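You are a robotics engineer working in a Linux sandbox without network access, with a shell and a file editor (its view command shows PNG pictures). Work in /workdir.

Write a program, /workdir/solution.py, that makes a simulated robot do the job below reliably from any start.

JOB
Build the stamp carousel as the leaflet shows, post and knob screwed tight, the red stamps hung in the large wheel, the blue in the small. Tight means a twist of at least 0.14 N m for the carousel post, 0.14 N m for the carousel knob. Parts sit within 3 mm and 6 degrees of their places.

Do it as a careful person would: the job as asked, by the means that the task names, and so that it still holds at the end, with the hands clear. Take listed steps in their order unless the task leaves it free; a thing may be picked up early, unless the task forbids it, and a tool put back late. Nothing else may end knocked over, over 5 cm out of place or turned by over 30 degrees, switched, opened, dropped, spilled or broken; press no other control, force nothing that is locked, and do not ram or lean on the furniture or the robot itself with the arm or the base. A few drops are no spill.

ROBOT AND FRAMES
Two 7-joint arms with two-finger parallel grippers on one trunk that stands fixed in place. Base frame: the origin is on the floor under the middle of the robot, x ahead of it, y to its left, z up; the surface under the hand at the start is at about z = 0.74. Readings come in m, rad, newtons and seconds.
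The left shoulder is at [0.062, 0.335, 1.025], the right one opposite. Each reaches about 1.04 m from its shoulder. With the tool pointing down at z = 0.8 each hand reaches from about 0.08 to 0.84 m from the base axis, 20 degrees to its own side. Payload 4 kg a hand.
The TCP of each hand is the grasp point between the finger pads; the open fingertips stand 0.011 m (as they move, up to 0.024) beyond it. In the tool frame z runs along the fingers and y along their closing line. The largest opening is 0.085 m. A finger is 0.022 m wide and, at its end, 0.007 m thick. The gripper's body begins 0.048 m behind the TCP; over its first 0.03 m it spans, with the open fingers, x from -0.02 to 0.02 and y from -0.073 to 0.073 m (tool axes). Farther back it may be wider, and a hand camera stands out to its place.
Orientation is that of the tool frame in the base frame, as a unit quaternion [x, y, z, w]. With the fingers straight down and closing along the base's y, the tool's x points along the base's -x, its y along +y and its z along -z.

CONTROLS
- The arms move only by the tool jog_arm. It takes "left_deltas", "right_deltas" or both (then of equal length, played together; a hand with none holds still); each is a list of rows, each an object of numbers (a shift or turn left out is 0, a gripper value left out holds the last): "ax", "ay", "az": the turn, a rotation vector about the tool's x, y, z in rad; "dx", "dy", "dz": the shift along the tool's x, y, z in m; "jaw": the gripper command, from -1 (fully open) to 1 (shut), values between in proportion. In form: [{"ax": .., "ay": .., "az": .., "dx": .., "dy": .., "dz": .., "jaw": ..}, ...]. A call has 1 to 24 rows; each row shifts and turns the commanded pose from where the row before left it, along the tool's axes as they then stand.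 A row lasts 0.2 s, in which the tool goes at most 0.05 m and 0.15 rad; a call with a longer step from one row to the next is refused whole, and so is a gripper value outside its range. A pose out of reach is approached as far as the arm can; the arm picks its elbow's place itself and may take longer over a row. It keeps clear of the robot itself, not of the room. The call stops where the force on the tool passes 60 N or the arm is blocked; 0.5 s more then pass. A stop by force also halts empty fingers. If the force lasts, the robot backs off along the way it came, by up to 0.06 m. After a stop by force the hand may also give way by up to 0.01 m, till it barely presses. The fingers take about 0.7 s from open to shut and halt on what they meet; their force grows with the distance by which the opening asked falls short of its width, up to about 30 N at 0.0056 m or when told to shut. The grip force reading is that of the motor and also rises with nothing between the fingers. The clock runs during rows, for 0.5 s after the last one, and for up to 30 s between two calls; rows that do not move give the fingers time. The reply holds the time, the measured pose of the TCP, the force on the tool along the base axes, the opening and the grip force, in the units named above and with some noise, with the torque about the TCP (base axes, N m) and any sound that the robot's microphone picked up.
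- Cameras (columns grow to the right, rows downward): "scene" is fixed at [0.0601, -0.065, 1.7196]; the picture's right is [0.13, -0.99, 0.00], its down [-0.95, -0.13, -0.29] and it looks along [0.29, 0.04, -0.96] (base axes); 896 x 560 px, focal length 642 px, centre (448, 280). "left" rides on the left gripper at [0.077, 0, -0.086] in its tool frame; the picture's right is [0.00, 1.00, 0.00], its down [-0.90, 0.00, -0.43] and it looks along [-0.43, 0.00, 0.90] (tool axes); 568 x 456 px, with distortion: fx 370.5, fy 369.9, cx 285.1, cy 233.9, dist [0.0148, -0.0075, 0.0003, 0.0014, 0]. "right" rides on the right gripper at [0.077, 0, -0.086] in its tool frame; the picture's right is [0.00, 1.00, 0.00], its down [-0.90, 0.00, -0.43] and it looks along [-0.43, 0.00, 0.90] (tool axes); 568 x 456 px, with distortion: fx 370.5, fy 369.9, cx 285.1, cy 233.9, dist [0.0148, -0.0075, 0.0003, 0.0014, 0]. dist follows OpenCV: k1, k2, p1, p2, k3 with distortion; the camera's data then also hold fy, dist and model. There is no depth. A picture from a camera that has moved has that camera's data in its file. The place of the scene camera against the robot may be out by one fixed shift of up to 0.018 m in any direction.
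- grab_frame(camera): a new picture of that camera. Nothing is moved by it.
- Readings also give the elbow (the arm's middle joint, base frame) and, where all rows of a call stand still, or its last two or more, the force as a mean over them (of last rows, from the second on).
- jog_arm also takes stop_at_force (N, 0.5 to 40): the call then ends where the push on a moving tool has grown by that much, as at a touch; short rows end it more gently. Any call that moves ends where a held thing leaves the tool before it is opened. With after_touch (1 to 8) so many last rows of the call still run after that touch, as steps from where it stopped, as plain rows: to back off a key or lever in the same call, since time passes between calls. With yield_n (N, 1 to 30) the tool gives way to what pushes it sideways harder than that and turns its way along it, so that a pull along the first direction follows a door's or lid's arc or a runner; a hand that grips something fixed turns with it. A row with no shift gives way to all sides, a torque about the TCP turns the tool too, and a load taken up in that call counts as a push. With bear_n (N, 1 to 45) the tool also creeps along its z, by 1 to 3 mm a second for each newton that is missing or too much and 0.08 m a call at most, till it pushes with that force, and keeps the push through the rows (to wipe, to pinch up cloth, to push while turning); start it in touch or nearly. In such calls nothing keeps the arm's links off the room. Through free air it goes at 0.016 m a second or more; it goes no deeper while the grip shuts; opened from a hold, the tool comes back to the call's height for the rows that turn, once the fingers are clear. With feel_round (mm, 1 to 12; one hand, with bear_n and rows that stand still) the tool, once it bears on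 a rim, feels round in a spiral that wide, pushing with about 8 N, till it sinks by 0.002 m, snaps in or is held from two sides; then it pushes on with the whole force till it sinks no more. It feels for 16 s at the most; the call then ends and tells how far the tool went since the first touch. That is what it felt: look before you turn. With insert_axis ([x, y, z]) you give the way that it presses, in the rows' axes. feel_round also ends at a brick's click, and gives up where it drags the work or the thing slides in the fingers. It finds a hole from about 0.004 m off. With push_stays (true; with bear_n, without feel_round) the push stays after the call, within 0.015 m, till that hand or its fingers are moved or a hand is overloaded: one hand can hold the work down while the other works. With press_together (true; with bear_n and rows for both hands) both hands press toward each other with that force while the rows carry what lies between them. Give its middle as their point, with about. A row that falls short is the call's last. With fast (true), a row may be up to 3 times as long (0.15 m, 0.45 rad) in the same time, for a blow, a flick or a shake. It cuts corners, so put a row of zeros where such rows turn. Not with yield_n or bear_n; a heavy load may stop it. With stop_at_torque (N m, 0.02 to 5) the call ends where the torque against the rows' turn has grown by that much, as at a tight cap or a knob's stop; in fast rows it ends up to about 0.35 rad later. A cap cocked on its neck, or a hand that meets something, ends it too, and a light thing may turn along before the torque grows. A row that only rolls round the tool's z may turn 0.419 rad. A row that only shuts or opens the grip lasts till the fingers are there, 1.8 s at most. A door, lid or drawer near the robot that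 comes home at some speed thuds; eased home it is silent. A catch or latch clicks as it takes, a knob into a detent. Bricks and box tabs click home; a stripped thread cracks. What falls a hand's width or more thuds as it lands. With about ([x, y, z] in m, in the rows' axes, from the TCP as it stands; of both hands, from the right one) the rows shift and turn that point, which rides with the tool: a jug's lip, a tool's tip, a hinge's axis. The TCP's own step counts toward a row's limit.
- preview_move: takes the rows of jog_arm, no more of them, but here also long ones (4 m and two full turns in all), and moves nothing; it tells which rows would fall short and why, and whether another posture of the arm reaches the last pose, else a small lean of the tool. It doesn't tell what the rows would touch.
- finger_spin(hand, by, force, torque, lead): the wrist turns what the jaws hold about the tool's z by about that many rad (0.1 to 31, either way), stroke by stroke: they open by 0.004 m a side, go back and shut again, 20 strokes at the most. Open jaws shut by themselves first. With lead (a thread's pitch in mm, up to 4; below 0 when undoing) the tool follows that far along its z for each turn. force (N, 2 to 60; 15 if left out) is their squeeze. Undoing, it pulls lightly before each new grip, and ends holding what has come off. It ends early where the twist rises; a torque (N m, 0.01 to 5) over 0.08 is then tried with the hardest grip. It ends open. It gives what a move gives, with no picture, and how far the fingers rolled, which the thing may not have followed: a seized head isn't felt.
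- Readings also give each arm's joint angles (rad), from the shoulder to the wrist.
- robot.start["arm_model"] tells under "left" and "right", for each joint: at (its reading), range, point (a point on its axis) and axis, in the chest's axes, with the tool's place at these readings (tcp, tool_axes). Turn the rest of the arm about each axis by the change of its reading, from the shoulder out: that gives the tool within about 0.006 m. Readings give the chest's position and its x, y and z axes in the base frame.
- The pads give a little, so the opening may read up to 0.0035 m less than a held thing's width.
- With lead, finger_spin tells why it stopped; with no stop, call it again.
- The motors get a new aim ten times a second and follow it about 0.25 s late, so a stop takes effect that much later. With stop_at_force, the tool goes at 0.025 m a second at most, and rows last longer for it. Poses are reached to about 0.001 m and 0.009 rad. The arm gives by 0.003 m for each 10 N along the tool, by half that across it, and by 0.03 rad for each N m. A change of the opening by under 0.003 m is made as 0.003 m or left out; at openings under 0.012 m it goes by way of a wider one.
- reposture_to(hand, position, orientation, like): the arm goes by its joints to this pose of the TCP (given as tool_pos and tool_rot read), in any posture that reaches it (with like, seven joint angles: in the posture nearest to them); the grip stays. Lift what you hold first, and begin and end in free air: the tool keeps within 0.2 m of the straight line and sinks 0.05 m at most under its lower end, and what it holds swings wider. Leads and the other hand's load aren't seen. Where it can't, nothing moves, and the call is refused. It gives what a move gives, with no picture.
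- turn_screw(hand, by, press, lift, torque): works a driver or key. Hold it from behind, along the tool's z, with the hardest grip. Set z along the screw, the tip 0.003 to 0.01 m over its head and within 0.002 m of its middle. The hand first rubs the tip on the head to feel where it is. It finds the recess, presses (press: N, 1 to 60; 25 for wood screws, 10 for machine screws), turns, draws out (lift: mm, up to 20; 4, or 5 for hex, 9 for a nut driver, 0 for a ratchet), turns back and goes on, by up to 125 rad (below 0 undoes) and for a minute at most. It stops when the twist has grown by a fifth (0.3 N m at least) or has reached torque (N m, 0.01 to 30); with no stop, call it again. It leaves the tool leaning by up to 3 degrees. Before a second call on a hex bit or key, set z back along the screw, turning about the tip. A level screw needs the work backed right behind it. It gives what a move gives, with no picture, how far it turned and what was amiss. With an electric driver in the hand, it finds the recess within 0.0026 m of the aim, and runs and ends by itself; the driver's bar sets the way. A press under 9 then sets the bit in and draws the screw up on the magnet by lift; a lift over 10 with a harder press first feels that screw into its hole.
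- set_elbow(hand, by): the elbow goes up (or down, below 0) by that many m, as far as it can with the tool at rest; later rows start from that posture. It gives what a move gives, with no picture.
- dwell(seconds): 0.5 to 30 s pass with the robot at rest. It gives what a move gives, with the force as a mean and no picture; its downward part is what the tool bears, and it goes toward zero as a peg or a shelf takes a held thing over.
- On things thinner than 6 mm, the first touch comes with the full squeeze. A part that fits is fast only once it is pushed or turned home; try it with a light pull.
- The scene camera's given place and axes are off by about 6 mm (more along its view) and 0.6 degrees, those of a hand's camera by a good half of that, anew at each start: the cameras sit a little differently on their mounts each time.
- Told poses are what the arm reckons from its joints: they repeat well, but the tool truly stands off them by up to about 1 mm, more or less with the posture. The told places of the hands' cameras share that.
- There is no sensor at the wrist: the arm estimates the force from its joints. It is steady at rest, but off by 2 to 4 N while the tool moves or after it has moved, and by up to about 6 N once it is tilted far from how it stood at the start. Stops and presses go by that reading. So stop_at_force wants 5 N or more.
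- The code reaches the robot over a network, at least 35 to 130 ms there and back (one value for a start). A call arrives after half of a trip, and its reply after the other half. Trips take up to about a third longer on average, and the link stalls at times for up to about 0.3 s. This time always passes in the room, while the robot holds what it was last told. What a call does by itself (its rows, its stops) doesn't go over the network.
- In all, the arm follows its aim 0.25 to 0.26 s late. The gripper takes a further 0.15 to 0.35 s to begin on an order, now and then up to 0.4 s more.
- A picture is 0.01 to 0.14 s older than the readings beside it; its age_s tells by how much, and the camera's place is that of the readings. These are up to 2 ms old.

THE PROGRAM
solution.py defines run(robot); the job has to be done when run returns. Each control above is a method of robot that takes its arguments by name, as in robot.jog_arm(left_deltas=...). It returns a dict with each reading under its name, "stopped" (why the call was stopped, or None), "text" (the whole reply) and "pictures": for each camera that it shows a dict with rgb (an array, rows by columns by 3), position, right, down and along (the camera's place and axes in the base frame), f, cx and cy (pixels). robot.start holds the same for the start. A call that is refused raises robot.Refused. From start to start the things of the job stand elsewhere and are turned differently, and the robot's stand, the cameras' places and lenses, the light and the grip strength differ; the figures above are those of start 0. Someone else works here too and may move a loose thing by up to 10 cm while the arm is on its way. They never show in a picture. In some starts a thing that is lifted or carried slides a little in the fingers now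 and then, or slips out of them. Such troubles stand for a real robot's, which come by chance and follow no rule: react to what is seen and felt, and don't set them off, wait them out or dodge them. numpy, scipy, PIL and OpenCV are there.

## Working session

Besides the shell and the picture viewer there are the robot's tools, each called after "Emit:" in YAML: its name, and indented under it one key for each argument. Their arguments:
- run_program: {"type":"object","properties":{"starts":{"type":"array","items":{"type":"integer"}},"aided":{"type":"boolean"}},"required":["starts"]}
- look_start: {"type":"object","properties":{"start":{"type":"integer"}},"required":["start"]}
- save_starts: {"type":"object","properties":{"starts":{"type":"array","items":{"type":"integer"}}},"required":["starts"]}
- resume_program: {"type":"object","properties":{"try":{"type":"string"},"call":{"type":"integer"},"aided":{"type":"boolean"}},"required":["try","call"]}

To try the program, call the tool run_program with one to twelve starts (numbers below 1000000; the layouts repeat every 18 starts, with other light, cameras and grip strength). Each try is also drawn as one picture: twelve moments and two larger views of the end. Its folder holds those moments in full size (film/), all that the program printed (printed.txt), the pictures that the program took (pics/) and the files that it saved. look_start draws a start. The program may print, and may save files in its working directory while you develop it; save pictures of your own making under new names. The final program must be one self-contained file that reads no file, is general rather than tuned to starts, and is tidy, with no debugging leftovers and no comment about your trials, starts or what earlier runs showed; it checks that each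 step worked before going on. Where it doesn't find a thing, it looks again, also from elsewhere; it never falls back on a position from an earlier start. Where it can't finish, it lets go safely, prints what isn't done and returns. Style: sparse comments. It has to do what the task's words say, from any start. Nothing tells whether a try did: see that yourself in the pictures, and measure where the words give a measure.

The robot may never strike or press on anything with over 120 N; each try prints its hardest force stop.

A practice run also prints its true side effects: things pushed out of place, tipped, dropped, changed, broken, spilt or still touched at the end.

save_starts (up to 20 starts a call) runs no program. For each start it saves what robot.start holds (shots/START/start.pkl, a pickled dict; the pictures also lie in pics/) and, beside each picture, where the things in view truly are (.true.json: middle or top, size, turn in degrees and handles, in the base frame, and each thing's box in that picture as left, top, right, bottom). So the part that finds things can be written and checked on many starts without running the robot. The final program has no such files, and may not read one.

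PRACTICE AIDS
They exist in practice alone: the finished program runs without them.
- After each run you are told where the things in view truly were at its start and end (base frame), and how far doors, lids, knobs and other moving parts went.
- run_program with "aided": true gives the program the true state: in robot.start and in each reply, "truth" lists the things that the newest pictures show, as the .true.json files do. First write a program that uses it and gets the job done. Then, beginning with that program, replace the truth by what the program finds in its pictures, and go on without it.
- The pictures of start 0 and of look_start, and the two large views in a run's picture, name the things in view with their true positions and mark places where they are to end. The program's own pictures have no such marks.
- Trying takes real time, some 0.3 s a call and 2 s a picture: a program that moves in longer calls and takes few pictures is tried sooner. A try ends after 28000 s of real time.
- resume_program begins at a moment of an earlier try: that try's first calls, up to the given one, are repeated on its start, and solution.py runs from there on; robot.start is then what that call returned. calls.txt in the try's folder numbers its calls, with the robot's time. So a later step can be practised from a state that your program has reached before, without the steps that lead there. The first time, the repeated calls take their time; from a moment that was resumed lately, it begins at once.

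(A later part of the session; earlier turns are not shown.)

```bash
            if self.travel(arm, over(scene.base.o[:2], tip + 0.018, yaw), then=[over(scene.base.o[:2], seat, yaw)]):
                break
        else:
            raise Mishap('the %s hand does not reach the spindle' % arm.side)
        view = arm.look()
        self.check_hold(arm, view)
        if abs(lean(arm.hold)) > (0.04 if kind in ('post', 'knob') else 0.15):
            raise Mishap('the %s sits askew in the fingers' % NAMES[kind])
        axis = self.spindle(view) if axis is None else axis
        arm.settle(over(axis, tip + 0.003, yaw))
        log('mount', kind, arm.side, arm.pose, 'off', (thing.o[:2] - axis) * 1000) #DEV
        self.thread(arm, seat, tip)
        if kind in ('post', 'knob'):
            self.screw(arm, seat)
        elif thing.o[2] > seat + 0.003:
            raise Mishap('the %s stuck on the spindle' % NAMES[kind])
        thing.o, thing.R, thing.loose = np.r_[axis, seat], spin(thing.yaw), False
        self.release(arm)
        self.stack.append(thing)
        view = arm.look()
        if kind in WHEELS:
            self.follow_wheel(thing, view)
        seen = fit(thing, [view], scene.without(thing), slack(xy=0.0005, z=0.004), (5, 2, 1.2))
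        log('   mounted', (seen.o - thing.o) * 1000, round(seen.support, 2), round(seen.shown, 2)) #DEV
        return True

    def thread(self, arm, seat, tip):
        """Lowers the held part over the spindle's tip and on down, till it rests."""
        thing = arm.held

        def lower(z, stride):
            return arm.creep(raised(arm.pose, z - thing.o[2]), stride=stride)
        lower(max(seat, tip - 0.008), 0.0008)
        log('   entered', (thing.o[2] - tip) * 1000, arm.reply[arm.side + '_force']) #DEV
        if thing.o[2] > tip - 0.0035:
            arm.read(arm.send([{}], bear_n=8, feel_round=4), resync=True)
            log('   felt', (thing.o[2] - tip) * 1000, arm.reply['text'][-300:]) #DEV
        if thing.o[2] > tip - 0.0035:
            raise Mishap('the %s does not go onto the spindle' % NAMES[thing.kind])
        if thing.kind not in ('post', 'knob'):
            lower(seat + 0.003, 0.003)
            lower(seat - 0.0005, 0.001)
        log('   lowered', (thing.o[2] - seat) * 1000, arm.reply[arm.side + '_force']) #DEV

    def screw(self, arm, seat):
        thing = arm.held
        for _ in range(10):
            reply = arm.read(self.robot.finger_spin(hand=arm.side, by=4 * np.pi, force=15, torque=TWIST, lead=PITCH), resync=True)
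            log('   spun', reply.get('fingers rolled'), reply.get('strokes'), (thing.o[2] - seat) * 1000, reply['time']) #DEV
            if 'twist' in (reply['stopped'] or '') or thing.o[2] < seat - 0.004:
                break

    def hanging_poses(self, arm, wheel, k, hold):
        """The ways into a slot, best first: the poses over the rim, beside it, in the slot and at rest."""
        angle, place = self.slot(wheel, k)
        beside = place + (wheel.radius + hold.radius + 0.005 - apart(place, wheel.o)) * heading(angle)
        ways = []
        for swing, cost in ((0, 0), (0.45, 0.5), (-0.45, 0.5), (np.pi, 1.5), (np.pi - 0.45, 2), (np.pi + 0.45, 2)):
            for yaw in arm.yaws(angle + swing, 2 * np.pi):
                way = [pose_at(point + up * UP, hold.o, yaw, lean(hold))
                       for point, up in ((beside, 0.055), (beside, 0.013), (place, 0.013), (place, 0.0005))]
                strain = max(map(arm.strain, way))
                if strain < 1:
                    ways.append((cost + 2 * strain ** 4, way))
        return [way for _, way in sorted(ways, key=lambda w: w[0])]

    def hang(self, kind, wheel):
        """Makes one attempt to hang a stamp; tells whether the wheel is full."""
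        scene, wheel = self.scene, self.wheel(wheel)
        empty = [k for k in range(WHEELS[wheel.kind][2]) if (wheel, k) not in self.hung]
        if not empty:
            return True
        usual = Thing(kind, [0, 0, TIP + GRIPS[kind][0] * MM], frame(np.zeros(5)))

        def far(arm, point):
            return np.linalg.norm(point - self.other(arm).shoulder) - np.linalg.norm(point - arm.shoulder)
        # Each hand begins with the stamps and slots that the other one reaches worst.
        ways = {(arm, k): self.hanging_poses(arm, wheel, k, usual) for arm in self.arms for k in empty}
        choices = [(3 * (self.handiness(arm, t) > 1) + (t.tilt > 0.25) + 0.5 * (arm is not self.arm)
                    - far(arm, t.o) - far(arm, self.slot(wheel, k)[1]), arm, k, t)
                   for (arm, k), found in ways.items() if found for t in self.available(kind)]
        if not choices:
            raise Unfinished('a slot of the %s is out of reach' % NAMES[wheel.kind])
        _, arm, k, stamp = min(choices, key=lambda c: c[0])
        if not self.fetch(arm, stamp, ways[arm, k][0][0][3]):
            return False
        for k, way in ((j, way) for j in sorted(empty, key=lambda j: j != k) for way in self.hanging_poses(arm, wheel, j, arm.hold)):
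            if min(scene.gaps(way, 0.032, arm.hold, [stamp, wheel])) > 0.002 and self.travel(arm, way[0], then=way[1:]):
                break
        else:
            raise Mishap('no free slot can be reached')
        view = arm.look()
        self.check_hold(arm, view)
        if abs(lean(arm.hold)) > 0.12:
            raise Mishap('the stamp sits askew in the fingers')
        self.follow_wheel(wheel, view)
        way = min(self.hanging_poses(arm, wheel, k, arm.hold), key=lambda w: abs(w[0][3] - arm.pose[3]))
        if not arm.creep(*way[:3]):
            arm.move(way[1], stride=0.01)
            raise Mishap('the stamp met something on its way into the slot')
        arm.creep(way[3], stride=0.003)
        log('hang', kind, k, arm.side, arm.pose, 'off', (stamp.o - self.slot(wheel, k)[1]) * 1000, arm.reply[arm.side + '_force']) #DEV
        self.release(arm)
        stamp.loose, stamp.R, self.hung[wheel, k] = False, np.eye(3), stamp
        view = arm.look()
        self.follow_wheel(wheel, view)
        seen = fit(stamp, [view], scene.without(stamp), slack(xy=0.003), (5, 2, 1.2))
        log('   hung', (seen.o - stamp.o) * 1000, round(seen.support, 2), round(seen.shown, 2)) #DEV
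        if seen.support < 0.3:
            del self.hung[wheel, k]
            scene.things.remove(stamp)
            raise Mishap('the stamp did not stay in its slot', stamp.o)
        return False

    def recover(self, near=None):
        """Brings the working hand back to a safe, empty state and finds what has gone astray."""
        arm = self.arm
        if arm.held and arm.opening < 0.012:
            near = arm.held.mark
            self.scene.things.remove(arm.held)
            arm.held = None
        arm.move(arm.drawn_in(raised(arm.pose, 0.05)), stride=0.015)
        if arm.held:
            self.set_down(arm)
        self.search(near)

    def do(self, kind, *details):
        trouble, mishaps = None, 0
        for _ in range(40):
            try:
                if trouble:
                    trouble, near = None, trouble.args[1:]
                    self.recover(*near)
                if not self.clear_ground() and (self.hang if len(details) == 1 else self.mount)(kind, *details):
                    return
            except Mishap as mishap:
                print('%s: %s' % (NAMES[kind], mishap.args[0]))
                trouble, mishaps = mishap, mishaps + 1
                if mishaps > 10:
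                    break
        raise Unfinished('the %s could not be put in place' % NAMES[kind])


def run(robot):
    builder, done = Builder(robot), 0
    try:
        builder.survey()
        for step in STEPS:
            builder.do(*step)
            done += 1
        print('The carousel is built.')
    except (Unfinished, Mishap, robot.Refused) as reason:
        print('Stopped: %s. Not done: %s.' % (reason.args[0], ', '.join(NAMES[step[0]] for step in STEPS[done:])))
    for arm in (builder.arm, builder.other(builder.arm)):
        builder.park(arm)
E
cat > dev/rec.py <<'E'


# ---- dev recorder
import pickle as _pk, time as _tm
np.set_printoptions(precision=3, suppress=True, linewidth=200)
_log = open('log.txt', 'w'); _print = print; _st = {'n': 0, 't': 0}
def log(*a):
    _print('%4d %4.0f' % (_st['n'], _st['t']), *a, file=_log, flush=True)
def print(*a):
    log(*a)
    if not str(a[0]).startswith('   '): _print(_st['n'], *a)
class _Rec:
    def __init__(s, robot):
        s._r = robot; s.start = robot.start; s.Refused = robot.Refused; s._f = open('rec.pkl', 'wb'); s._put('start', {}, robot.start); s.t0=_tm.time()
    def _put(s, name, k, r):
        r = dict(r)
        if r.get('pictures'): r['pictures'] = {c: dict(P, rgb=cv2.imencode('.png', P['rgb'])[1]) for c, P in r['pictures'].items()}
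        _pk.dump((name, k, r), s._f); s._f.flush()
    def __getattr__(s, name):
        f = getattr(s._r, name)
        def g(**k):
            t=_tm.time(); _st['n'] += 1
            try: r = f(**k)
            except s.Refused as e:
                s._put(name, k, {'refused': str(e)}); print('REFUSED', name, str(e)[:200]); raise
            r['real'] = _tm.time()-t; _st['t'] = r.get('time', _st['t'])
            s._put(name, k, r)
            for l in r['text'].split('\n'):
                if name != 'grab_frame' and not l.startswith(('time', 'left_', 'right_', 'chest', 'left joints', 'right joints', 'every row', 'truth', 'stopped')): log('      |', l[:260])
            return r
        return g
_run = run
def run(robot):
    r = _Rec(robot)
    _run(r)
    _print('real', round(_tm.time()-r.t0), 'cpu', round(_tm.process_time()))
E
cat > build.sh <<'E'
#!/bin/bash
cd /workdir
if [ "$1" = final ]; then cat src/*.py | grep -v '#DEV' | sed 's/dict(reply, stopped=None)/reply/' > solution.py; else cat src/*.py "$@" dev/rec.py > solution.py; fi
python -m py_compile solution.py && wc -l solution.py
E
chmod +x build.sh; ./build.sh
cat > dev/fake.py <<'E'
"""Kinematic stand-in: the survey pictures come from a recording, the rest is skipped."""
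exec(open('dev/lib.py').read())
exec(''.join(open(f).read() for f in sorted(glob.glob('src/*.py'))))
log=print
d=sys.argv[1]; R=records(d)
class Rb:
    start=R[0][2]
    class Refused(Exception): pass
B=Builder(Rb)
arms={a.side:a for a in B.arms}; pics=[]; last=R[0][2]
for nm,k,r in R[1:]:
    if nm=='grab_frame': pics.append((last,r['pictures'][k['camera']]))
    elif 'left_tool_pos' in r: last=r
def look(a):
    r,P=pics.pop(0); a.read(r,True); return View(P,a)
Arm.look=look; Arm.can=lambda *a:True
def mv(a,*path,**k): a.pose=path[-1]; a.p=a.pose[:3]; a.R=frame(a.pose); return True
Arm.move=mv
t=time.time(); B.survey(); print(time.time()-t)
E
python dev/fake.py runs/009_start13 | cut -c1-170
```

```text
1274 solution.py
base [(array([0.523, 0.06 , 0.749]), np.float64(0.62)), (array([ 0.397, -0.111,  0.749]), np.float64(0.15)), (array([0.385, 0.317, 0.749]), np.float64(0.13)), (array([0.2Traceback (most recent call last):
  File "/workdir/dev/fake.py", line 19, in <module>
    t=time.time(); B.survey(); print(time.time()-t)
                   ~~~~~~~~^^
  File "<string>", line 779, in survey
  File "<string>", line 757, in views_from
  File "<string>", line 748, in travel
  File "<string>", line 727, in route
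  File "<string>", line 726, in gaps
  File "<string>", line 606, in gaps
  File "<string>", line 558, in hand_points
  File "<string>", line 558, in <genexpr>
    raise ValueError(
        f"Number of samples, {num}, must be non-negative."
    )
ValueError: Number of samples, -2, must be non-negative.
```

```bash
cd /workdir && cat build.sh && wc -l src/* dev/* && cat src/1_shapes.py src/2_vision.py
```

```text
#!/bin/bash
cd /workdir
if [ "$1" = final ]; then cat src/*.py | grep -v '#DEV' | sed 's/dict(reply, stopped=None)/reply/' > solution.py; else cat src/*.py "$@" dev/rec.py > solution.py; fi
python -m py_compile solution.py && wc -l solution.py
   178 src/1_shapes.py
   229 src/2_vision.py
   141 src/3_arm.py
   141 src/4_scene.py
   301 src/5_job.py
   248 src/6_build.py
    23 dev/e1.py
    52 dev/e2.py
    39 dev/e3.py
    52 dev/e4.py
    19 dev/fake.py
    20 dev/lib.py
   136 dev/meas.py
    36 dev/rec.py
    16 dev/s1.py
    31 dev/t_cal.py
    30 dev/t_det.py
    11 dev/t_spots.py
    75 dev/v0.py
    28 dev/x_kin.py
    57 dev/x_lib.py
    62 dev/x_lib2.py
  1925 total
"""Builds the stamp carousel: washer, large wheel, red stamps, post, washer, small wheel, blue stamps, knob.

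The parts are found by fitting their outlines to the hand cameras' pictures, which also
calibrates the cameras. A pose of a hand is (x, y, z, yaw, tilt); its fingers always close level.
"""
import copy
import functools
import itertools

import cv2
import numpy as np
from scipy.ndimage import gaussian_filter1d
from scipy.spatial.transform import Rotation

log = lambda *a: None #DEV
MM = 0.001
UP = np.array([0.0, 0.0, 1.0])
TABLE = 0.74
MAT_HALF, MAT_THICKNESS, MAT_FROM_BASE = np.array([0.15, 0.30]), 0.009, np.array([-0.02, 0.0, 0.0])
LEAFLET_WIDTH, LEAFLET_TOP, LEAFLET_LEAN = 0.42, 0.28, np.radians(26)
PEG_HEIGHT = 0.008


def stamp_shape(tint, foot):
    return [(tint, [(11, 44), (11, 56), (7, 62)]), ('plain', [(4.5, 17), (4.5, 44)]),
            ('plain', [(foot - 1, 0), (foot, 2.5), (foot, 13), (4.5, 17)])]


# Convex pieces of revolution: a tint and a profile of (radius, height) in mm. The first is the one looked for.
SHAPES = {
    'red': stamp_shape('red', 14),
    'blue': stamp_shape('blue', 12),
    'washer': [('brass', [(14, 0), (14, 5)])],
    'knob': [('dark', [(10, 16), (15, 19), (15, 29), (9, 33)]), ('brass', [(8, 0), (8, 16)])],
    'post': [('brass', [(12.5, 50), (12.5, 65)]), ('steel', [(8, 0), (8, 50)]), ('steel', [(8, 65), (8, 76)]),
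             ('steel', [(5, 76), (5, 103), (4, 114)])],
    'large': [('light', [(75, 0), (75, 6.5)]), ('steel', [(15, 5), (15, 22)])],
    'small': [('light', [(53, 0), (53, 6.5)]), ('steel', [(15, 5), (15, 22)])],
    'base': [('dark', [(55, 0), (55, 10), (9, 26)]), ('steel', [(9, 26), (9, 80)]),
             ('steel', [(5, 80), (5, 108), (4, 120)])],
    'peg': [('plain', [(10, 0), (10, 8)]), ('plain', [(4, 8), (4, 20)])],
    'cup': [('plain', [(16, 0), (16, 14)])],
    'mat': [],
}
PARTS = {'large': 1, 'small': 1, 'red': 6, 'blue': 4, 'washer': 2, 'post': 1, 'knob': 1}
WHEELS = {'large': (75, 60, 6), 'small': (53, 38, 4)}  # radius and slot circle in mm, number of slots
LYING = {'red': (93, 75, 60), 'blue': (91, 75, 60), 'knob': (71, 95, 118, 150, 180), 'post': (85,)}  # degrees of tilt
# How each material differs from its surroundings, in the logarithms of red, green and blue.
TINTS = {'red': (1, -1, 0), 'blue': (-1, 0, 1), 'brass': (0.5, 0.5, -1), 'mat': (-1, 0, 1),
         'light': (0.3, 0.3, 0.4), 'dark': (-0.4, -0.35, -0.25), 'plain': (0, 0, 0), 'steel': (0, 0, 0)}
TRUST = {'plain': 0.6, 'steel': 0.15}


def turn(vector):
    return Rotation.from_rotvec(vector).as_matrix()


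def spin(angle):
    return turn(angle * UP)


def heading(angle):
    return np.array([np.cos(angle), np.sin(angle), 0.0])


def unit(v):
    return v / (np.linalg.norm(v, axis=-1, keepdims=True) + 1e-12)


def wrap(angle, period=2 * np.pi):
    return (angle + period / 2) % period - period / 2


def apart(a, b):
    return np.hypot(a[0] - b[0], a[1] - b[1])


def arc(radius, z, angles):
    """Points in metres and outward normals, side by side."""
    c, s, one = np.cos(angles), np.sin(angles), np.ones(len(angles))
    return np.c_[radius * MM * c, radius * MM * s, z * MM * one, c, s, 0 * one]


def circle(count):
    return np.arange(count) * 2 * np.pi / count


def wheel_edges(radius, pitch, slots):
    side = np.linspace(pitch + 2, radius - 6, 3)
    sector = np.vstack([arc(radius, 6.5, np.linspace(10 / radius, 2 * np.pi / slots - 10 / radius, 16)),
                        arc(5.5, 5, np.linspace(np.pi / 2, 3 * np.pi / 2, 7)) * [1, 1, 1, -1, -1, 1] + [pitch * MM, 0, 0, 0, 0, 0],
                        [(x * MM, k * 5.5 * MM, 5 * MM, 0, -k, 0) for x in side for k in (-1, 1)]])
    rim = np.vstack([(sector.reshape(-1, 3) @ spin(a).T).reshape(-1, 6) for a in circle(slots)])
    return [('light', rim), ('dark', arc(5.5, 22, circle(16)))]


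def mat_edges():
    x, y = MAT_HALF
    return [('mat', np.array([(k * x, v, 0, k, 0, 0) for k in (-1, 1) for v in np.arange(0.01 - y, y, 0.01)]
                             + [(u, k * y, 0, 0, k, 0) for k in (-1, 1) for u in np.arange(0.01 - x, x, 0.01)]))]


EDGES = {'mat': mat_edges(), **{kind: wheel_edges(*size) for kind, size in WHEELS.items()}}
HULLS = {kind: [np.vstack([arc(r, z, circle(int(32 + r)))[:, :3] for r, z in profile]) for _, profile in pieces]
         for kind, pieces in SHAPES.items()}
CYLINDERS = {kind: MM * np.array([(max(p)[0], p[0][1], p[-1][1]) for _, p in pieces]).reshape(-1, 3)
             for kind, pieces in SHAPES.items()}
MARKS = {kind: MM * np.mean([z for r, z in pieces[0][1] if r == max(pieces[0][1])[0]]) if pieces else 0.0
         for kind, pieces in SHAPES.items()}


class Thing:
    """A part or fixture; its origin is the middle of its underside."""

    def __init__(self, kind, o, R=None):
        self.kind, self.o, self.R = kind, np.array(o, float), np.eye(3) if R is None else R
        self.loose = kind in PARTS

    def place(self, points):
        return points @ self.R.T + self.o

    def at(self, height):
        return self.o + height * self.axis

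    @property
    def axis(self):
        return self.R[:, 2]

    @property
    def tilt(self):
        return np.arccos(np.clip(self.R[2, 2], -1, 1))

    @property
    def yaw(self):
        return np.arctan2(self.R[1, 0], self.R[0, 0])

    @property
    def mark(self):
        return self.at(MARKS[self.kind])

    @property
    def points(self):
        return self.place(np.vstack(HULLS[self.kind]))

    @property
    def bottom(self):
        return self.points[:, 2].min()

    @property
    def radius(self):
        return CYLINDERS[self.kind][:, 0].max()

    def seen_from(self, p, R):
        return Thing(self.kind, (self.o - p) @ R, R.T @ self.R)

    def shift(self, twist, pivot):
        R = turn(twist[3:])
        self.o, self.R = pivot + R @ (self.o - pivot) + twist[:3], R @ self.R


def solids(things):
    """The things as cylinders: origins, axes, and (radius, bottom, top)."""
    counts = [len(CYLINDERS[t.kind]) for t in things]
    return (np.repeat(np.reshape([t.o for t in things], (-1, 3)), counts, 0),
            np.repeat(np.reshape([t.axis for t in things], (-1, 3)), counts, 0),
            np.vstack([np.zeros((0, 3))] + [CYLINDERS[t.kind] for t in things]))


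def tip_depth(opening):
    return MM * (np.sqrt(57.1 ** 2 - (opening / 2 / MM - 5.6) ** 2) - 32.8)


def finger_boxes(opening):
    """(x0, x1, y0, y1, z0, z1) in the tool frame, in metres."""
    h, t = opening / 2 / MM, tip_depth(opening) / MM
    half = np.array([(-11, 11, h, h + 7, t - 38, t), (-11, 11, h, h + 14, t - 38, t - 7),
                     (-19, 19, h - 2, h + 32, t - 58, t - 36), (-20, 20, 0, max(h + 35, 69), -70, t - 56)])
    return MM * np.vstack([half, half * [1, 1, -1, -1, 1, 1]])


# ---------------------------------------------------------------- pictures

class View:
    """A hand camera's picture; its pose follows the arm's calibration."""

    def __init__(self, picture, arm):
        self.rgb = picture['rgb']
        self.arm, self.tool, self.opening = arm, (arm.p - arm.bias, arm.R), arm.opening
        axes = Rotation.from_matrix(np.array([picture[k] for k in ('right', 'down', 'along')])).as_matrix()
        self.told = np.array(picture['position']), axes
        self.f = np.array([picture['f'], picture.get('fy', picture['f'])])
        self.centre = np.array([picture['cx'], picture['cy']]) - 0.5
        self.dist = np.array(picture.get('dist', np.zeros(5)), float)
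        self.nudge = np.zeros(6)
        self.update()

    def update(self):
        twist = self.arm.eye + self.nudge
        self.C, self.R = self.told[0] + self.arm.bias + twist[:3] @ self.told[1], turn(twist[3:]).T @ self.told[1]
        covered = np.zeros(self.rgb.shape[:2], np.uint8)
        for box in finger_boxes(self.opening):
            corners = np.array(list(itertools.product(*box.reshape(3, 2)))) @ self.tool[1].T + self.tool[0] + self.arm.bias
            cv2.fillConvexPoly(covered, cv2.convexHull(self.project(corners).astype(np.int32)), 1)
        covered[[0, -1]] = covered[:, [0, -1]] = 1
        self.clear = cv2.dilate(covered, np.ones((11, 11))) == 0

    def project(self, points):
        c = (points - self.C) @ self.R.T
        x, y = (c[..., :2] / np.maximum(c[..., 2:], 0.01)).T
        k1, k2, p1, p2, k3 = self.dist
        r = np.minimum(x * x + y * y, 2.0)
        gain = 1 + r * (k1 + r * (k2 + r * k3))
        bent = [x * gain + 2 * p1 * x * y + p2 * (r + 2 * x * x), y * gain + p1 * (r + 2 * y * y) + 2 * p2 * x * y]
        return np.stack(bent, -1) * self.f + self.centre

    def sees(self, points):
        u, v = np.clip(self.project(points), 0, np.array(self.clear.shape[::-1]) - 1).astype(int).T
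        return self.clear[v, u] & ((points - self.C) @ self.R[2] > 0.03)

    def plan(self, tint, z, corner, size, cell):
        """One tint as seen on the level plane z, rows along x and columns along y, and where it is seen."""
        K = np.array([[self.f[0], 0, self.centre[0]], [0, self.f[1], self.centre[1]], [0, 0, 1]])
        H = K @ self.R @ np.c_[[0, cell, 0], [cell, 0, 0], np.r_[corner, z] - self.C]
        shape = tuple(int(s / cell) for s in size[::-1])
        layers = np.dstack([np.log(self.rgb + np.float32(12)) @ np.float32(TINTS[tint]), self.clear.astype(np.float32)])
        flat = cv2.warpPerspective(layers, H, shape, flags=cv2.INTER_LINEAR | cv2.WARP_INVERSE_MAP, borderMode=cv2.BORDER_REPLICATE)
        ahead = H[2, 0] * np.arange(shape[0]) + H[2, 1] * np.arange(shape[1])[:, None] + H[2, 2] > 0.03
        return flat[..., 0], (flat[..., 1] > 0.99) & ahead


def outline(view, thing):
    """Yields stretches of the outline: points, their outward normals in the picture, tint, piece."""
    for piece, hull in enumerate(HULLS[thing.kind]):
        if piece == 0 and thing.kind in WHEELS:
            continue
        points = thing.place(hull)
        uv = view.project(points)
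        order = cv2.convexHull(uv.astype(np.float32), returnPoints=False)[:, 0]
        order = np.r_[order, order[0]]
        steps = np.diff(uv[order], axis=0)
        run = np.r_[0, np.cumsum(np.hypot(*steps.T))]
        marks = np.linspace(0, run[-1], int(np.clip(run[-1] / 3, 8, 120)), endpoint=False)
        side = np.minimum(np.searchsorted(run, marks, 'right'), len(steps)) - 1
        yield (np.stack([np.interp(marks, run, c) for c in points[order].T], 1), unit(steps[side, ::-1] * [1, -1]),
               SHAPES[thing.kind][piece][0], piece)
    for piece, (tint, edge) in enumerate(EDGES.get(thing.kind, [])):
        points, normals = thing.place(edge[:, :3]), edge[:, 3:] @ thing.R.T
        far = (tint == 'dark') | ((unit(view.C - points) * normals).sum(1) < 0.03)
        points, normals = points[far], normals[far]
        along = view.project(points + 1e-4 * np.cross(thing.axis, normals)) - view.project(points)
        yield points, unit(along[:, ::-1] * [-1, 1]), tint, piece


def hidden(points, camera, origins, axes, sizes, margin):
    """For each point and cylinder, whether the cylinder stands between the point and the camera."""
    start, way = points[:, None] - origins, (camera - points)[:, None]
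    height, climb = (start * axes).sum(2), (way * axes).sum(2) + 1e-12
    start, way = start - height[..., None] * axes, way - climb[..., None] * axes
    ends = (sizes[:, 1] - margin / 2 - height) / climb, (sizes[:, 2] + margin / 2 - height) / climb
    near, far = np.maximum(np.minimum(*ends), 0), np.minimum(np.maximum(*ends), 1)
    closest = np.clip(-(start * way).sum(2) / ((way * way).sum(2) + 1e-12), near, far)
    return (near < far) & (np.linalg.norm(start + closest[..., None] * way, axis=2) < sizes[:, 0] + margin)


def find_edges(view, uv, normals, tints, reach):
    """Searches along the normals; gives each edge's offset in pixels and its strength from 0 to 1."""
    steps = np.arange(-reach - 4, reach + 4.01, 0.5)
    profile = 0.0
    for side in (-1, 0, 1):
        grid = ((uv + side * normals[:, ::-1] * [1, -1])[:, None] + steps[:, None] * normals[:, None]).astype(np.float32)
        profile = profile + cv2.remap(view.rgb, grid, None, cv2.INTER_LINEAR, borderMode=cv2.BORDER_REPLICATE) / 3
    fall = -gaussian_filter1d(np.log(profile + 12), 2, axis=1, order=1)
    score = np.where(tints.any(1)[:, None], (fall * tints[:, None]).sum(2), 0.6 * np.linalg.norm(fall, axis=2))
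    rows = np.arange(len(uv))
    best = np.argmax(score * np.exp(-0.5 * (steps / reach) ** 2) * (abs(steps) <= reach), 1)
    slope = gaussian_filter1d(profile, 2, axis=1, order=1)
    slope = (slope * unit(slope[rows, best])[:, None]).sum(2)
    window = np.clip(best[:, None] + np.arange(-3, 4), 1, len(steps) - 2)
    peak = window[rows, np.argmax(slope[rows[:, None], window], 1)]
    a, b, c = (slope[rows, peak + k] for k in (-1, 0, 1))
    offset = steps[peak] + 0.25 * np.clip((a - c) / np.minimum(a - 2 * b + c, -1e-6), -1, 1)
    return offset, np.clip((score[rows, best] - 0.008) / 0.02, 0, 1) * (b >= a) * (b >= c)


class Match:
    """The edges found within reach (mm) of a thing's outline in one view."""

    def __init__(self, view, thing, others, reach):
        self.view, self.shown = view, 0.0
        if thing.kind != 'mat' and not 0.03 < (thing.mark - view.C) @ view.R[2] < 0.6:
            return
        stretches = list(outline(view, thing))
        points, normals = (np.vstack([s[k] for s in stretches]) for k in (0, 1))
        counts = [len(s[0]) for s in stretches]
        piece = np.repeat([s[3] for s in stretches], counts)
        keep = view.sees(points) & (np.linalg.norm(points - view.C, axis=1) < 0.6)
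        if keep.sum() < 8:
            return
        own = hidden(points, view.C, *solids([thing]), 0.7 * MM) & (piece[:, None] != np.arange(len(SHAPES[thing.kind])))
        keep &= ~(own[:, 1:] if thing.kind in WHEELS else own).any(1)
        keep[keep] = ~hidden(points[keep], view.C, *others, 2 * MM).any(1)
        if keep.sum() < 8:
            return
        self.shown = keep[piece == 0].mean()
        self.points, self.normals, self.piece = points[keep], normals[keep], piece[keep]
        self.trust = np.repeat([TRUST.get(s[2], 1.0) for s in stretches], counts)[keep]
        tints = np.repeat([TINTS[s[2]] for s in stretches], counts, 0)[keep]
        self.reach = max(2, round(reach * MM * view.f[0] / np.linalg.norm(self.points - view.C, axis=1).mean()))
        self.offset, self.strength = find_edges(view, view.project(self.points), self.normals, tints, self.reach)

    def gradient(self, pivot):
        """How the outline moves along its normals, in pixels, for a twist of the thing about the pivot."""
        c = (self.points - self.view.C) @ self.view.R.T
        n = self.normals * self.view.f
        g = (np.c_[n, -(n * c[:, :2]).sum(1) / c[:, 2]] / c[:, 2:]) @ self.view.R
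        return np.c_[g, np.cross(self.points - pivot, g)]


def match(thing, views, others, reach):
    return [m for m in (Match(view, thing, others, reach) for view in views) if m.shown > 0]


def support(matches):
    """The share of the outline that lies on edges."""
    hits = sum(m.trust @ (m.strength * np.exp(-(m.offset / m.reach) ** 2)) for m in matches)
    return hits / (sum(m.trust.sum() for m in matches) + 10)


def solve(J, matches, so_far):
    """A robust step for unknowns of unit prior spread."""
    offset = np.concatenate([m.offset for m in matches])
    weight = np.concatenate([m.strength * m.trust for m in matches])
    reach = np.concatenate([np.full(len(m.offset), m.reach) for m in matches])
    step = np.zeros(len(so_far))
    for share in (1, 0.65, 0.45, 0.3):
        w = weight / (1 + ((offset - J @ step) / (share * reach)) ** 2) ** 2
        step = np.linalg.solve((J.T * w) @ J + np.eye(len(step)), J.T @ (w * offset) - so_far)
    return step


def slack(xy=0.0, z=0.0, tilt=0.0, yaw=0.0):
    return np.diag([xy, xy, z, tilt, tilt, yaw])


TIPPED = slack(xy=0.005, z=0.003, tilt=0.15, yaw=0.15)


def standing(kind):
    return slack(xy=0.005, yaw=0.1 * (kind in EDGES))


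def fit(thing, views, others, freedom, reaches, pivot=None):
    """A copy of the thing moved onto the edges, with its support and the share of it that is in view."""
    thing, so_far = copy.copy(thing), np.zeros(freedom.shape[1])
    pivot = thing.mark if pivot is None else pivot
    for reach in reaches:
        matches = match(thing, views, others, reach)
        if matches:
            step = solve(np.vstack([m.gradient(pivot) for m in matches]) @ freedom, matches, so_far)
            so_far += step
            thing.shift(freedom @ step, pivot)
    matches = match(thing, views, others, 1.2)
    thing.support, thing.shown = support(matches), sum(m.shown for m in matches)
    return thing


def calibrate(arm, views, things, reaches):
    """Adjusts the arm's camera and the things' places together."""
    spread = np.r_[np.repeat([0.004, 0.008], 3), np.tile(np.repeat([0.0003, 0.0006], 3), len(views)),
                   np.concatenate([np.diag(standing(t.kind)) for t in things])]
    first = 6 + 6 * len(views)
    so_far = np.r_[arm.eye, np.concatenate([v.nudge for v in views]), np.zeros(6 * len(things))] / (spread + 1e-12)
    for reach in reaches:
        rows, matches = [], []
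        for i, thing in enumerate(things):
            for m in match(thing, views, solids([t for t in things if t is not thing]), reach):
                J, k = np.zeros((len(m.points), len(spread))), 6 + 6 * views.index(m.view)
                J[:, first + 6 * i:first + 6 * i + 6] = m.gradient(thing.o)
                J[:, :6] = J[:, k:k + 6] = -(m.gradient(m.view.C).reshape(-1, 3) @ m.view.R.T).reshape(-1, 6)
                rows.append(J * spread)
                matches.append(m)
        step = solve(np.vstack(rows), matches, so_far)
        so_far += step
        step = step * spread
        arm.eye = arm.eye + step[:6]
        for view, nudge in zip(views, step[6:first].reshape(-1, 6)):
            view.nudge += nudge
            view.update()
        for thing, twist in zip(things, step[first:].reshape(-1, 6)):
            thing.shift(twist, thing.o)


def round_spots(view, kind, level):
    """Discs of the kind's tint and size in the picture: (score, point)."""
    tint, radius, z = SHAPES[kind][0][0], CYLINDERS[kind][0, 0], level + MARKS[kind]
    cell, corner = max(radius / 18, 0.0016), view.C[:2] - 0.42
    flat, seen = view.plan(tint, z, corner, (0.84, 0.84), cell)
    gx, gy = np.gradient(cv2.GaussianBlur(flat, None, 1.4))
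    gain = seen / np.sqrt(gx ** 2 + gy ** 2 + np.float32(0.04) ** 2)
    n = int(radius / cell) + 4
    x, y = np.mgrid[-n:n + 1, -n:n + 1]
    r = np.hypot(x, y) + 1e-6
    ring = np.exp(-0.5 * (r - radius / cell - 0.4) ** 2)
    ring /= ring.sum()
    score = -cv2.filter2D(gx * gain, -1, ring * x / r) - cv2.filter2D(gy * gain, -1, ring * y / r)
    peaks = np.argwhere((score > 0.3) & (score == cv2.dilate(score, np.ones((n, n)))))
    return [(score[i, j], np.r_[corner + cell * np.array([i, j]), z]) for i, j in peaks]
```

```bash
cd /workdir && cat src/3_arm.py src/4_scene.py
```

```text
# ---------------------------------------------------------------- arms

class Mishap(Exception):
    """A step went wrong and may be tried again."""


def frame(pose):
    """Tool axes. At yaw 0 the camera is on the robot's side; a positive tilt lifts it."""
    return spin(pose[3]) @ turn([0, np.pi + pose[4], 0])


def pose_at(point, in_tool, yaw, tilt):
    """The pose that brings a point of the tool frame to a point of the room."""
    return np.r_[point - frame([0, 0, 0, yaw, tilt]) @ in_tool, yaw, tilt]


def raised(pose, by):
    return pose + [0, 0, by, 0, 0]


def between(start, path, stride, swing):
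    for goal in path:
        gap = goal - start
        count = int(np.ceil(max(np.linalg.norm(gap[:3]) / stride, np.hypot(*gap[3:]) / swing, 1)))
        yield from np.linspace(start, goal, count + 1)[1:]
        start = goal


def jaw(opening):
    return float(np.clip(1 - opening / 0.0425, -1, 1))


class Arm:
    WRIST, REACH = 0.31, 0.715

    def __init__(self, robot, side):
        self.robot, self.side, self.sign = robot, side, 1 if side == 'left' else -1
        self.shoulder = np.add(robot.start['chest position'], robot.start['arm_model'][side]['point'][1])
        self.home = np.array([0.38, 0.50 * self.sign, 1.08, 1.9 * self.sign, 0.0])
        self.eye, self.bias = np.zeros(6), np.zeros(3)  # errors of the camera's mount and of the arm's own reckoning
        self.held = self.hold = None  # the part in the fingers, and its pose in the tool frame
        self.read(robot.start, resync=True)

    def read(self, reply, resync=False):
        self.p = reply[self.side + '_tool_pos'] + self.bias
        self.R = Rotation.from_quat(reply[self.side + '_tool_rot']).as_matrix()
        self.opening = reply[self.side + '_opening']
        self.reply = reply #DEV
        if reply.get('stopped'): print('      stopped:', reply['stopped'], self.p, reply[self.side + '_force']) #DEV
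        if resync:
            # The last joint tells which full turn the yaw is on.
            wrist = self.p - self.WRIST * self.R[:, 2] - self.shoulder
            yaw = np.arctan2(wrist[1], wrist[0]) + self.sign * (np.pi - reply[self.side + '_joint angles'][6])
            yaw += wrap(np.arctan2(-self.R[0, 1], self.R[1, 1]) - yaw)
            self.pose, self.aim = np.r_[self.p, yaw, np.arctan2(self.R[2, 0], -self.R[2, 2])], self.R
        if self.held:
            self.take(self.held, self.hold)
        return reply

    def take(self, thing, hold):
        self.held, self.hold = thing, hold
        thing.o, thing.R = self.p + self.R @ hold.o, self.R @ hold.R

    def offset(self, shift):
        self.bias, self.p, self.pose = self.bias + shift, self.p + shift, self.pose + np.r_[shift, 0, 0]

    def rows(self, poses):
        p, R, rows = self.pose[:3], self.aim, []
        for pose in poses:
            step = np.r_[(pose[:3] - p) @ R, Rotation.from_matrix(R.T @ frame(pose)).as_rotvec()]
            rows.append(dict(zip(('dx', 'dy', 'dz', 'ax', 'ay', 'az'), map(float, step))))
            p, R = pose[:3], frame(pose)
        return rows

    def send(self, rows, **options):
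        return self.robot.jog_arm(**{self.side + '_deltas': rows}, **options)

    def jog(self, poses, opening=None, **options):
        """Plays the poses; tells whether the hand got to the last."""
        rows = self.rows(poses)
        if opening is not None:
            rows[0]['jaw'] = jaw(opening)
        reply = self.read(self.send(rows, **options))
        self.pose, self.aim = poses[-1], frame(poses[-1])
        if reply['stopped'] or np.linalg.norm(self.p - self.pose[:3]) > 0.005 or np.abs(self.R - self.aim).max() > 0.04:
            print('      short', self.side, poses[-1], self.p, reply[self.side + '_joint angles']) #DEV
            self.read(dict(reply, stopped=None), resync=True)
            return False
        return True

    def move(self, *path, stride=0.045, opening=None, **options):
        poses = [pose for a, b in zip((self.pose, *path), path) for pose in (*between(a, [b], stride, 0.135), b)]
        return all(self.jog(poses[i:i + 24], opening, **options) for i in range(0, len(poses), 24))

    def creep(self, *path, stride=0.005):
        return self.move(*path, stride=stride, stop_at_force=8)

    def can(self, *path):
        rows = self.rows(between(self.pose, path, 0.5, 1.2))
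        try:
            return 'every row is in reach' in self.robot.preview_move(**{self.side + '_deltas': rows})
        except self.robot.Refused:
            return False

    def wrist(self, pose):
        return pose[:3] + self.WRIST * (np.cos(pose[4]) * UP + np.sin(pose[4]) * heading(pose[3])) - self.shoulder

    def stretch(self, pose):
        return abs(np.linalg.norm(self.wrist(pose)) - 0.485) / (self.REACH - 0.485)

    def strain(self, pose):
        """A rough measure of how hard the pose is to reach; above 1 it is not worth trying."""
        x, y, _ = self.wrist(pose)
        return max(self.stretch(pose), abs(self.sign * (pose[3] - np.arctan2(y, x)) - 3.0) / 2.9)

    def yaws(self, yaw, period):
        """The yaws in the wrist's range that equal the given one but for whole periods."""
        return yaw % period + period * np.arange(-int(7 / period) - 1, int(7 / period) + 1)

    def drawn_in(self, pose):
        """The pose, brought toward the shoulder as far as reaching it needs."""
        wrist = self.wrist(pose)
        excess = np.hypot(*wrist[:2]) - np.sqrt(self.REACH ** 2 - wrist[2] ** 2)
        return pose - np.r_[max(excess, 0) * unit(wrist[:2]), 0, 0, 0]

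    def settle(self, pose):
        """Gets to the pose in spite of the joints' friction, by coming down on it anew."""
        self.move(pose, stride=0.01)
        for _ in range(5):
            if apart(self.p, pose) < 0.4 * MM:
                break
            aim = self.pose + 0.7 * np.r_[pose[:2] - self.p[:2], 0, 0, 0]
            self.jog([raised(aim, 0.005), raised(aim, 0.005), aim])

    def grip(self, opening):
        self.read(self.send([{'jaw': jaw(opening)}]))

    def look(self):
        return View(self.robot.grab_frame(camera=self.side)['pictures'][self.side], self)


# ---------------------------------------------------------------- the scene

@functools.lru_cache
def hand_points(opening):
    """The gripper, camera and wrist as points in the tool frame."""
    body = MM * np.array([(-28, 28, -70, 70, -100, -70), (-60, -30, -22, 22, -122, -76), (58, 102, -19, 19, -118, -76),
                          (30, 80, -50, 50, -166, -136)])
    grids = [itertools.product(*(np.linspace(a, b, int((b - a) / step) + 2) for a, b in box.reshape(3, 2)))
             for boxes, step in ((finger_boxes(opening), 0.007), (body, 0.012)) for box in boxes]
    wrist = [arc(42 if z > -240 else 58, z, circle(24))[:, :3] for z in range(-370, -90, 12)]
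    return np.vstack([list(itertools.chain(*grids))] + wrist)


class Scene:
    def __init__(self, base):
        self.base, self.mat = base, Thing('mat', base.o + MAT_FROM_BASE)
        self.things, self.leaflet = [base], None

    def loose(self, *kinds):
        return [t for t in self.things if t.loose and t.kind in (kinds or PARTS)]

    def missing(self, kind):
        return PARTS[kind] - sum(t.kind == kind for t in self.things)

    def without(self, *things):
        return solids([t for t in self.things if t not in things])

    def inset(self, points):
        """How far inside the mat's edge the points are."""
        return (MAT_HALF - abs((points - self.mat.o) @ self.mat.R)[..., :2]).min(-1)

    def floor(self, points):
        return self.mat.o[2] - MAT_THICKNESS * (self.inset(points) < 0)

    def leaflet_gap(self, points):
        if self.leaflet is None:
            return np.ones(np.shape(points)[:-1])
        local = (points - self.leaflet[0]) @ self.leaflet[1]
        return np.max([local[..., 2] * np.sin(LEAFLET_LEAN) - local[..., 0] * np.cos(LEAFLET_LEAN),
                       abs(local[..., 1]) - LEAFLET_WIDTH / 2 - 0.03, local[..., 2] - LEAFLET_TOP], 0)

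    def gap(self, points, cylinders):
        """The least distance from the points to anything; the floor may be touched."""
        origins, axes, sizes = cylinders
        middle, reach = origins + axes * sizes[:, 1:].mean(1, keepdims=True), np.hypot(sizes[:, 0], sizes[:, 2] - sizes[:, 1])
        near = (np.maximum(points.min(0) - middle, middle - points.max(0)).max(1) < reach + 0.03)
        offset = points[:, None] - origins[near]
        height, (radius, bottom, top) = (offset * axes[near]).sum(2), sizes[near].T
        radial = np.sqrt(np.maximum((offset * offset).sum(2) - height ** 2, 0)) - radius
        distance = np.hypot(np.maximum(radial, 0), np.maximum(np.maximum(bottom - height, height - top), 0))
        sunk = (points[:, 2] - self.floor(points)).min() < -0.002
        return 0.0 if sunk else min(distance.min(initial=0.03), self.leaflet_gap(points).min())

    def gaps(self, poses, opening, hold=None, ignore=()):
        """The clearance of a hand and what it holds, pose by pose."""
        points, cylinders = hand_points(round(opening, 3)), self.without(*ignore)
        points = points if hold is None else np.vstack([points, hold.points])
        return (self.gap(points @ frame(pose).T + pose[:3], cylinders) for pose in poses)

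    def find_leaflet(self, views):
        """Its lower edge is the straight line behind the mat where the wood ends."""
        cell, table = 0.002, self.mat.o[2] - MAT_THICKNESS
        corner = self.mat.o[:2] + [MAT_HALF[0] + 0.008, -0.45]
        plans = [view.plan('mat', table, corner, (0.16, 0.9), cell) for view in views]
        edge = sum(seen * np.tanh(np.gradient(cv2.GaussianBlur(flat, None, 1), axis=0) / 0.05) for flat, seen in plans)
        edge = (edge / (sum(seen for _, seen in plans) + 0.5)).astype(np.float32)
        lines = []
        for slope in np.arange(-0.3, 0.3, 0.005):
            shear = np.array([[1, 0, 0], [slope, 1, -slope * edge.shape[1] / 2]])
            line = cv2.warpAffine(edge, shear, edge.shape[::-1], flags=cv2.INTER_LINEAR | cv2.WARP_INVERSE_MAP)
            line = cv2.blur(line, (int(LEAFLET_WIDTH / cell), 1), borderType=cv2.BORDER_CONSTANT)
            i, j = np.unravel_index(line.argmax(), line.shape)
            lines.append((line[i, j], i + slope * (j - edge.shape[1] / 2), j, slope))
        score, i, j, slope = max(lines)
        if score > 0.2:
            self.leaflet = np.r_[corner + cell * np.array([i, j]), table], spin(-np.arctan(slope))

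    def guesses(self, kind, view, spot, tilts):
        """The resting poses that would show the part at this spot of the view."""
        for tilt, level in itertools.product(tilts, self.mat.o[2] - np.array([0, MAT_THICKNESS])):
            yaws = circle(8) / WHEELS[kind][2] if kind in WHEELS else circle(16 if 0 < tilt < 180 else 1)
            for yaw, rest in itertools.product(yaws, (0, PEG_HEIGHT) if kind == 'washer' else (0,)):
                thing = Thing(kind, np.zeros(3), spin(yaw) @ turn([0, np.radians(tilt), 0]))
                z = level + rest - thing.bottom + thing.mark[2]
                thing.o = view.C + (spot - view.C) * (z - view.C[2]) / (spot[2] - view.C[2]) - thing.mark
                if abs(self.floor(thing.o) - level) < MM or abs(self.inset(thing.o)) < 0.006:
                    yield thing

    def identify(self, kind, view, spot, views):
        """The best pose for a part seen at this spot, upright or else tipped."""
        others = self.without()
        views = sorted((v for v in views if v.sees(spot[None])[0] or v is view), key=lambda v: np.linalg.norm(v.C - spot))[:5]

        def best(guesses, count, freedom):
            ranked = sorted(guesses, key=lambda t: -support(match(t, views[:3], others, 3)))
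            return [fit(t, views, others, freedom, (5, 3, 1.5)) for t in ranked[:count]]
        fits = best(self.guesses(kind, view, spot, [0]), 2, standing(kind))
        if max((t.support for t in fits), default=0) < 0.6:
            tipped = best(self.guesses(kind, view, spot, LYING.get(kind, [0] * (kind in WHEELS))), 4, TIPPED)
            fits += [t for t in tipped if t.tilt > 0.04 and -0.004 < t.bottom - self.floor(t.o) < 0.011]
        return max(fits, key=lambda t: t.support - 0.08 * (t.tilt > 0.01), default=None)

    def overlaps(self, thing, others):
        size = CYLINDERS[thing.kind][0, 0]
        return any(np.linalg.norm(t.mark - thing.mark) < 0.7 * (size + CYLINDERS[t.kind][0, 0]) for t in others if t.kind != 'peg')

    def detect(self, views):
        """Looks for the parts that are not accounted for."""
        for kind in filter(self.missing, PARTS):
            spots = sorted(((*spot, view) for view in views for spot in round_spots(view, kind, self.mat.o[2])), key=lambda s: -s[0])
            found, tried = [], []
            for _, spot, view in spots:
                known = solids([t for t in self.things + found if t.kind != 'peg'])
                behind = spot + (spot - view.C) * (spot[2] - TABLE) / (view.C[2] - spot[2])
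                if (self.inset(spot) < -0.25 or self.leaflet_gap(spot) < 0 or any(apart(spot, s) < 0.004 for s in tried)
                        or hidden(behind[None], view.C, *known, MM).any()):
                    continue
                tried.append(spot)
                thing = self.identify(kind, view, spot, views)
                log('   try', kind, round(_, 2), spot, thing and (thing.o, round(np.degrees(thing.tilt)), round(float(thing.support), 2), round(float(thing.shown), 1))) #DEV
                if thing and thing.support > 0.45 and self.leaflet_gap(thing.mark) > 0.004 and not self.overlaps(thing, self.things):
                    rivals = [t for t in found if self.overlaps(thing, [t])]
                    found = [t for t in found if t not in rivals] + [max(rivals + [thing], key=lambda t: t.support)]
                if len(tried) - len(found) > 6 or sum(t.support > 0.6 for t in found) >= self.missing(kind):
                    break
            self.things += sorted(found, key=lambda t: -t.support)[:self.missing(kind)]

    def refresh(self, view):
        """Follows the loose parts in a new picture, and forgets those that are gone from their places."""
        gone = []
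        for thing in self.loose():
            seen = fit(thing, [view], self.without(thing), slack(xy=0.003, yaw=0.05), (5, 3, 1.5))
            if seen.shown > 0.5 and (seen.support < 0.5 or apart(seen.o, thing.o) > 0.003): log('   refresh', thing.kind, thing.o, (seen.o - thing.o) * 1000, round(seen.support, 2), round(seen.shown, 2)) #DEV
            if seen.shown > 0.5 and seen.support > 0.4:
                thing.o, thing.R = seen.o, seen.R
            elif seen.shown > 0.7 and seen.support < 0.25:
                gone.append(thing)
        self.things = [t for t in self.things if t not in gone]
        return gone
```

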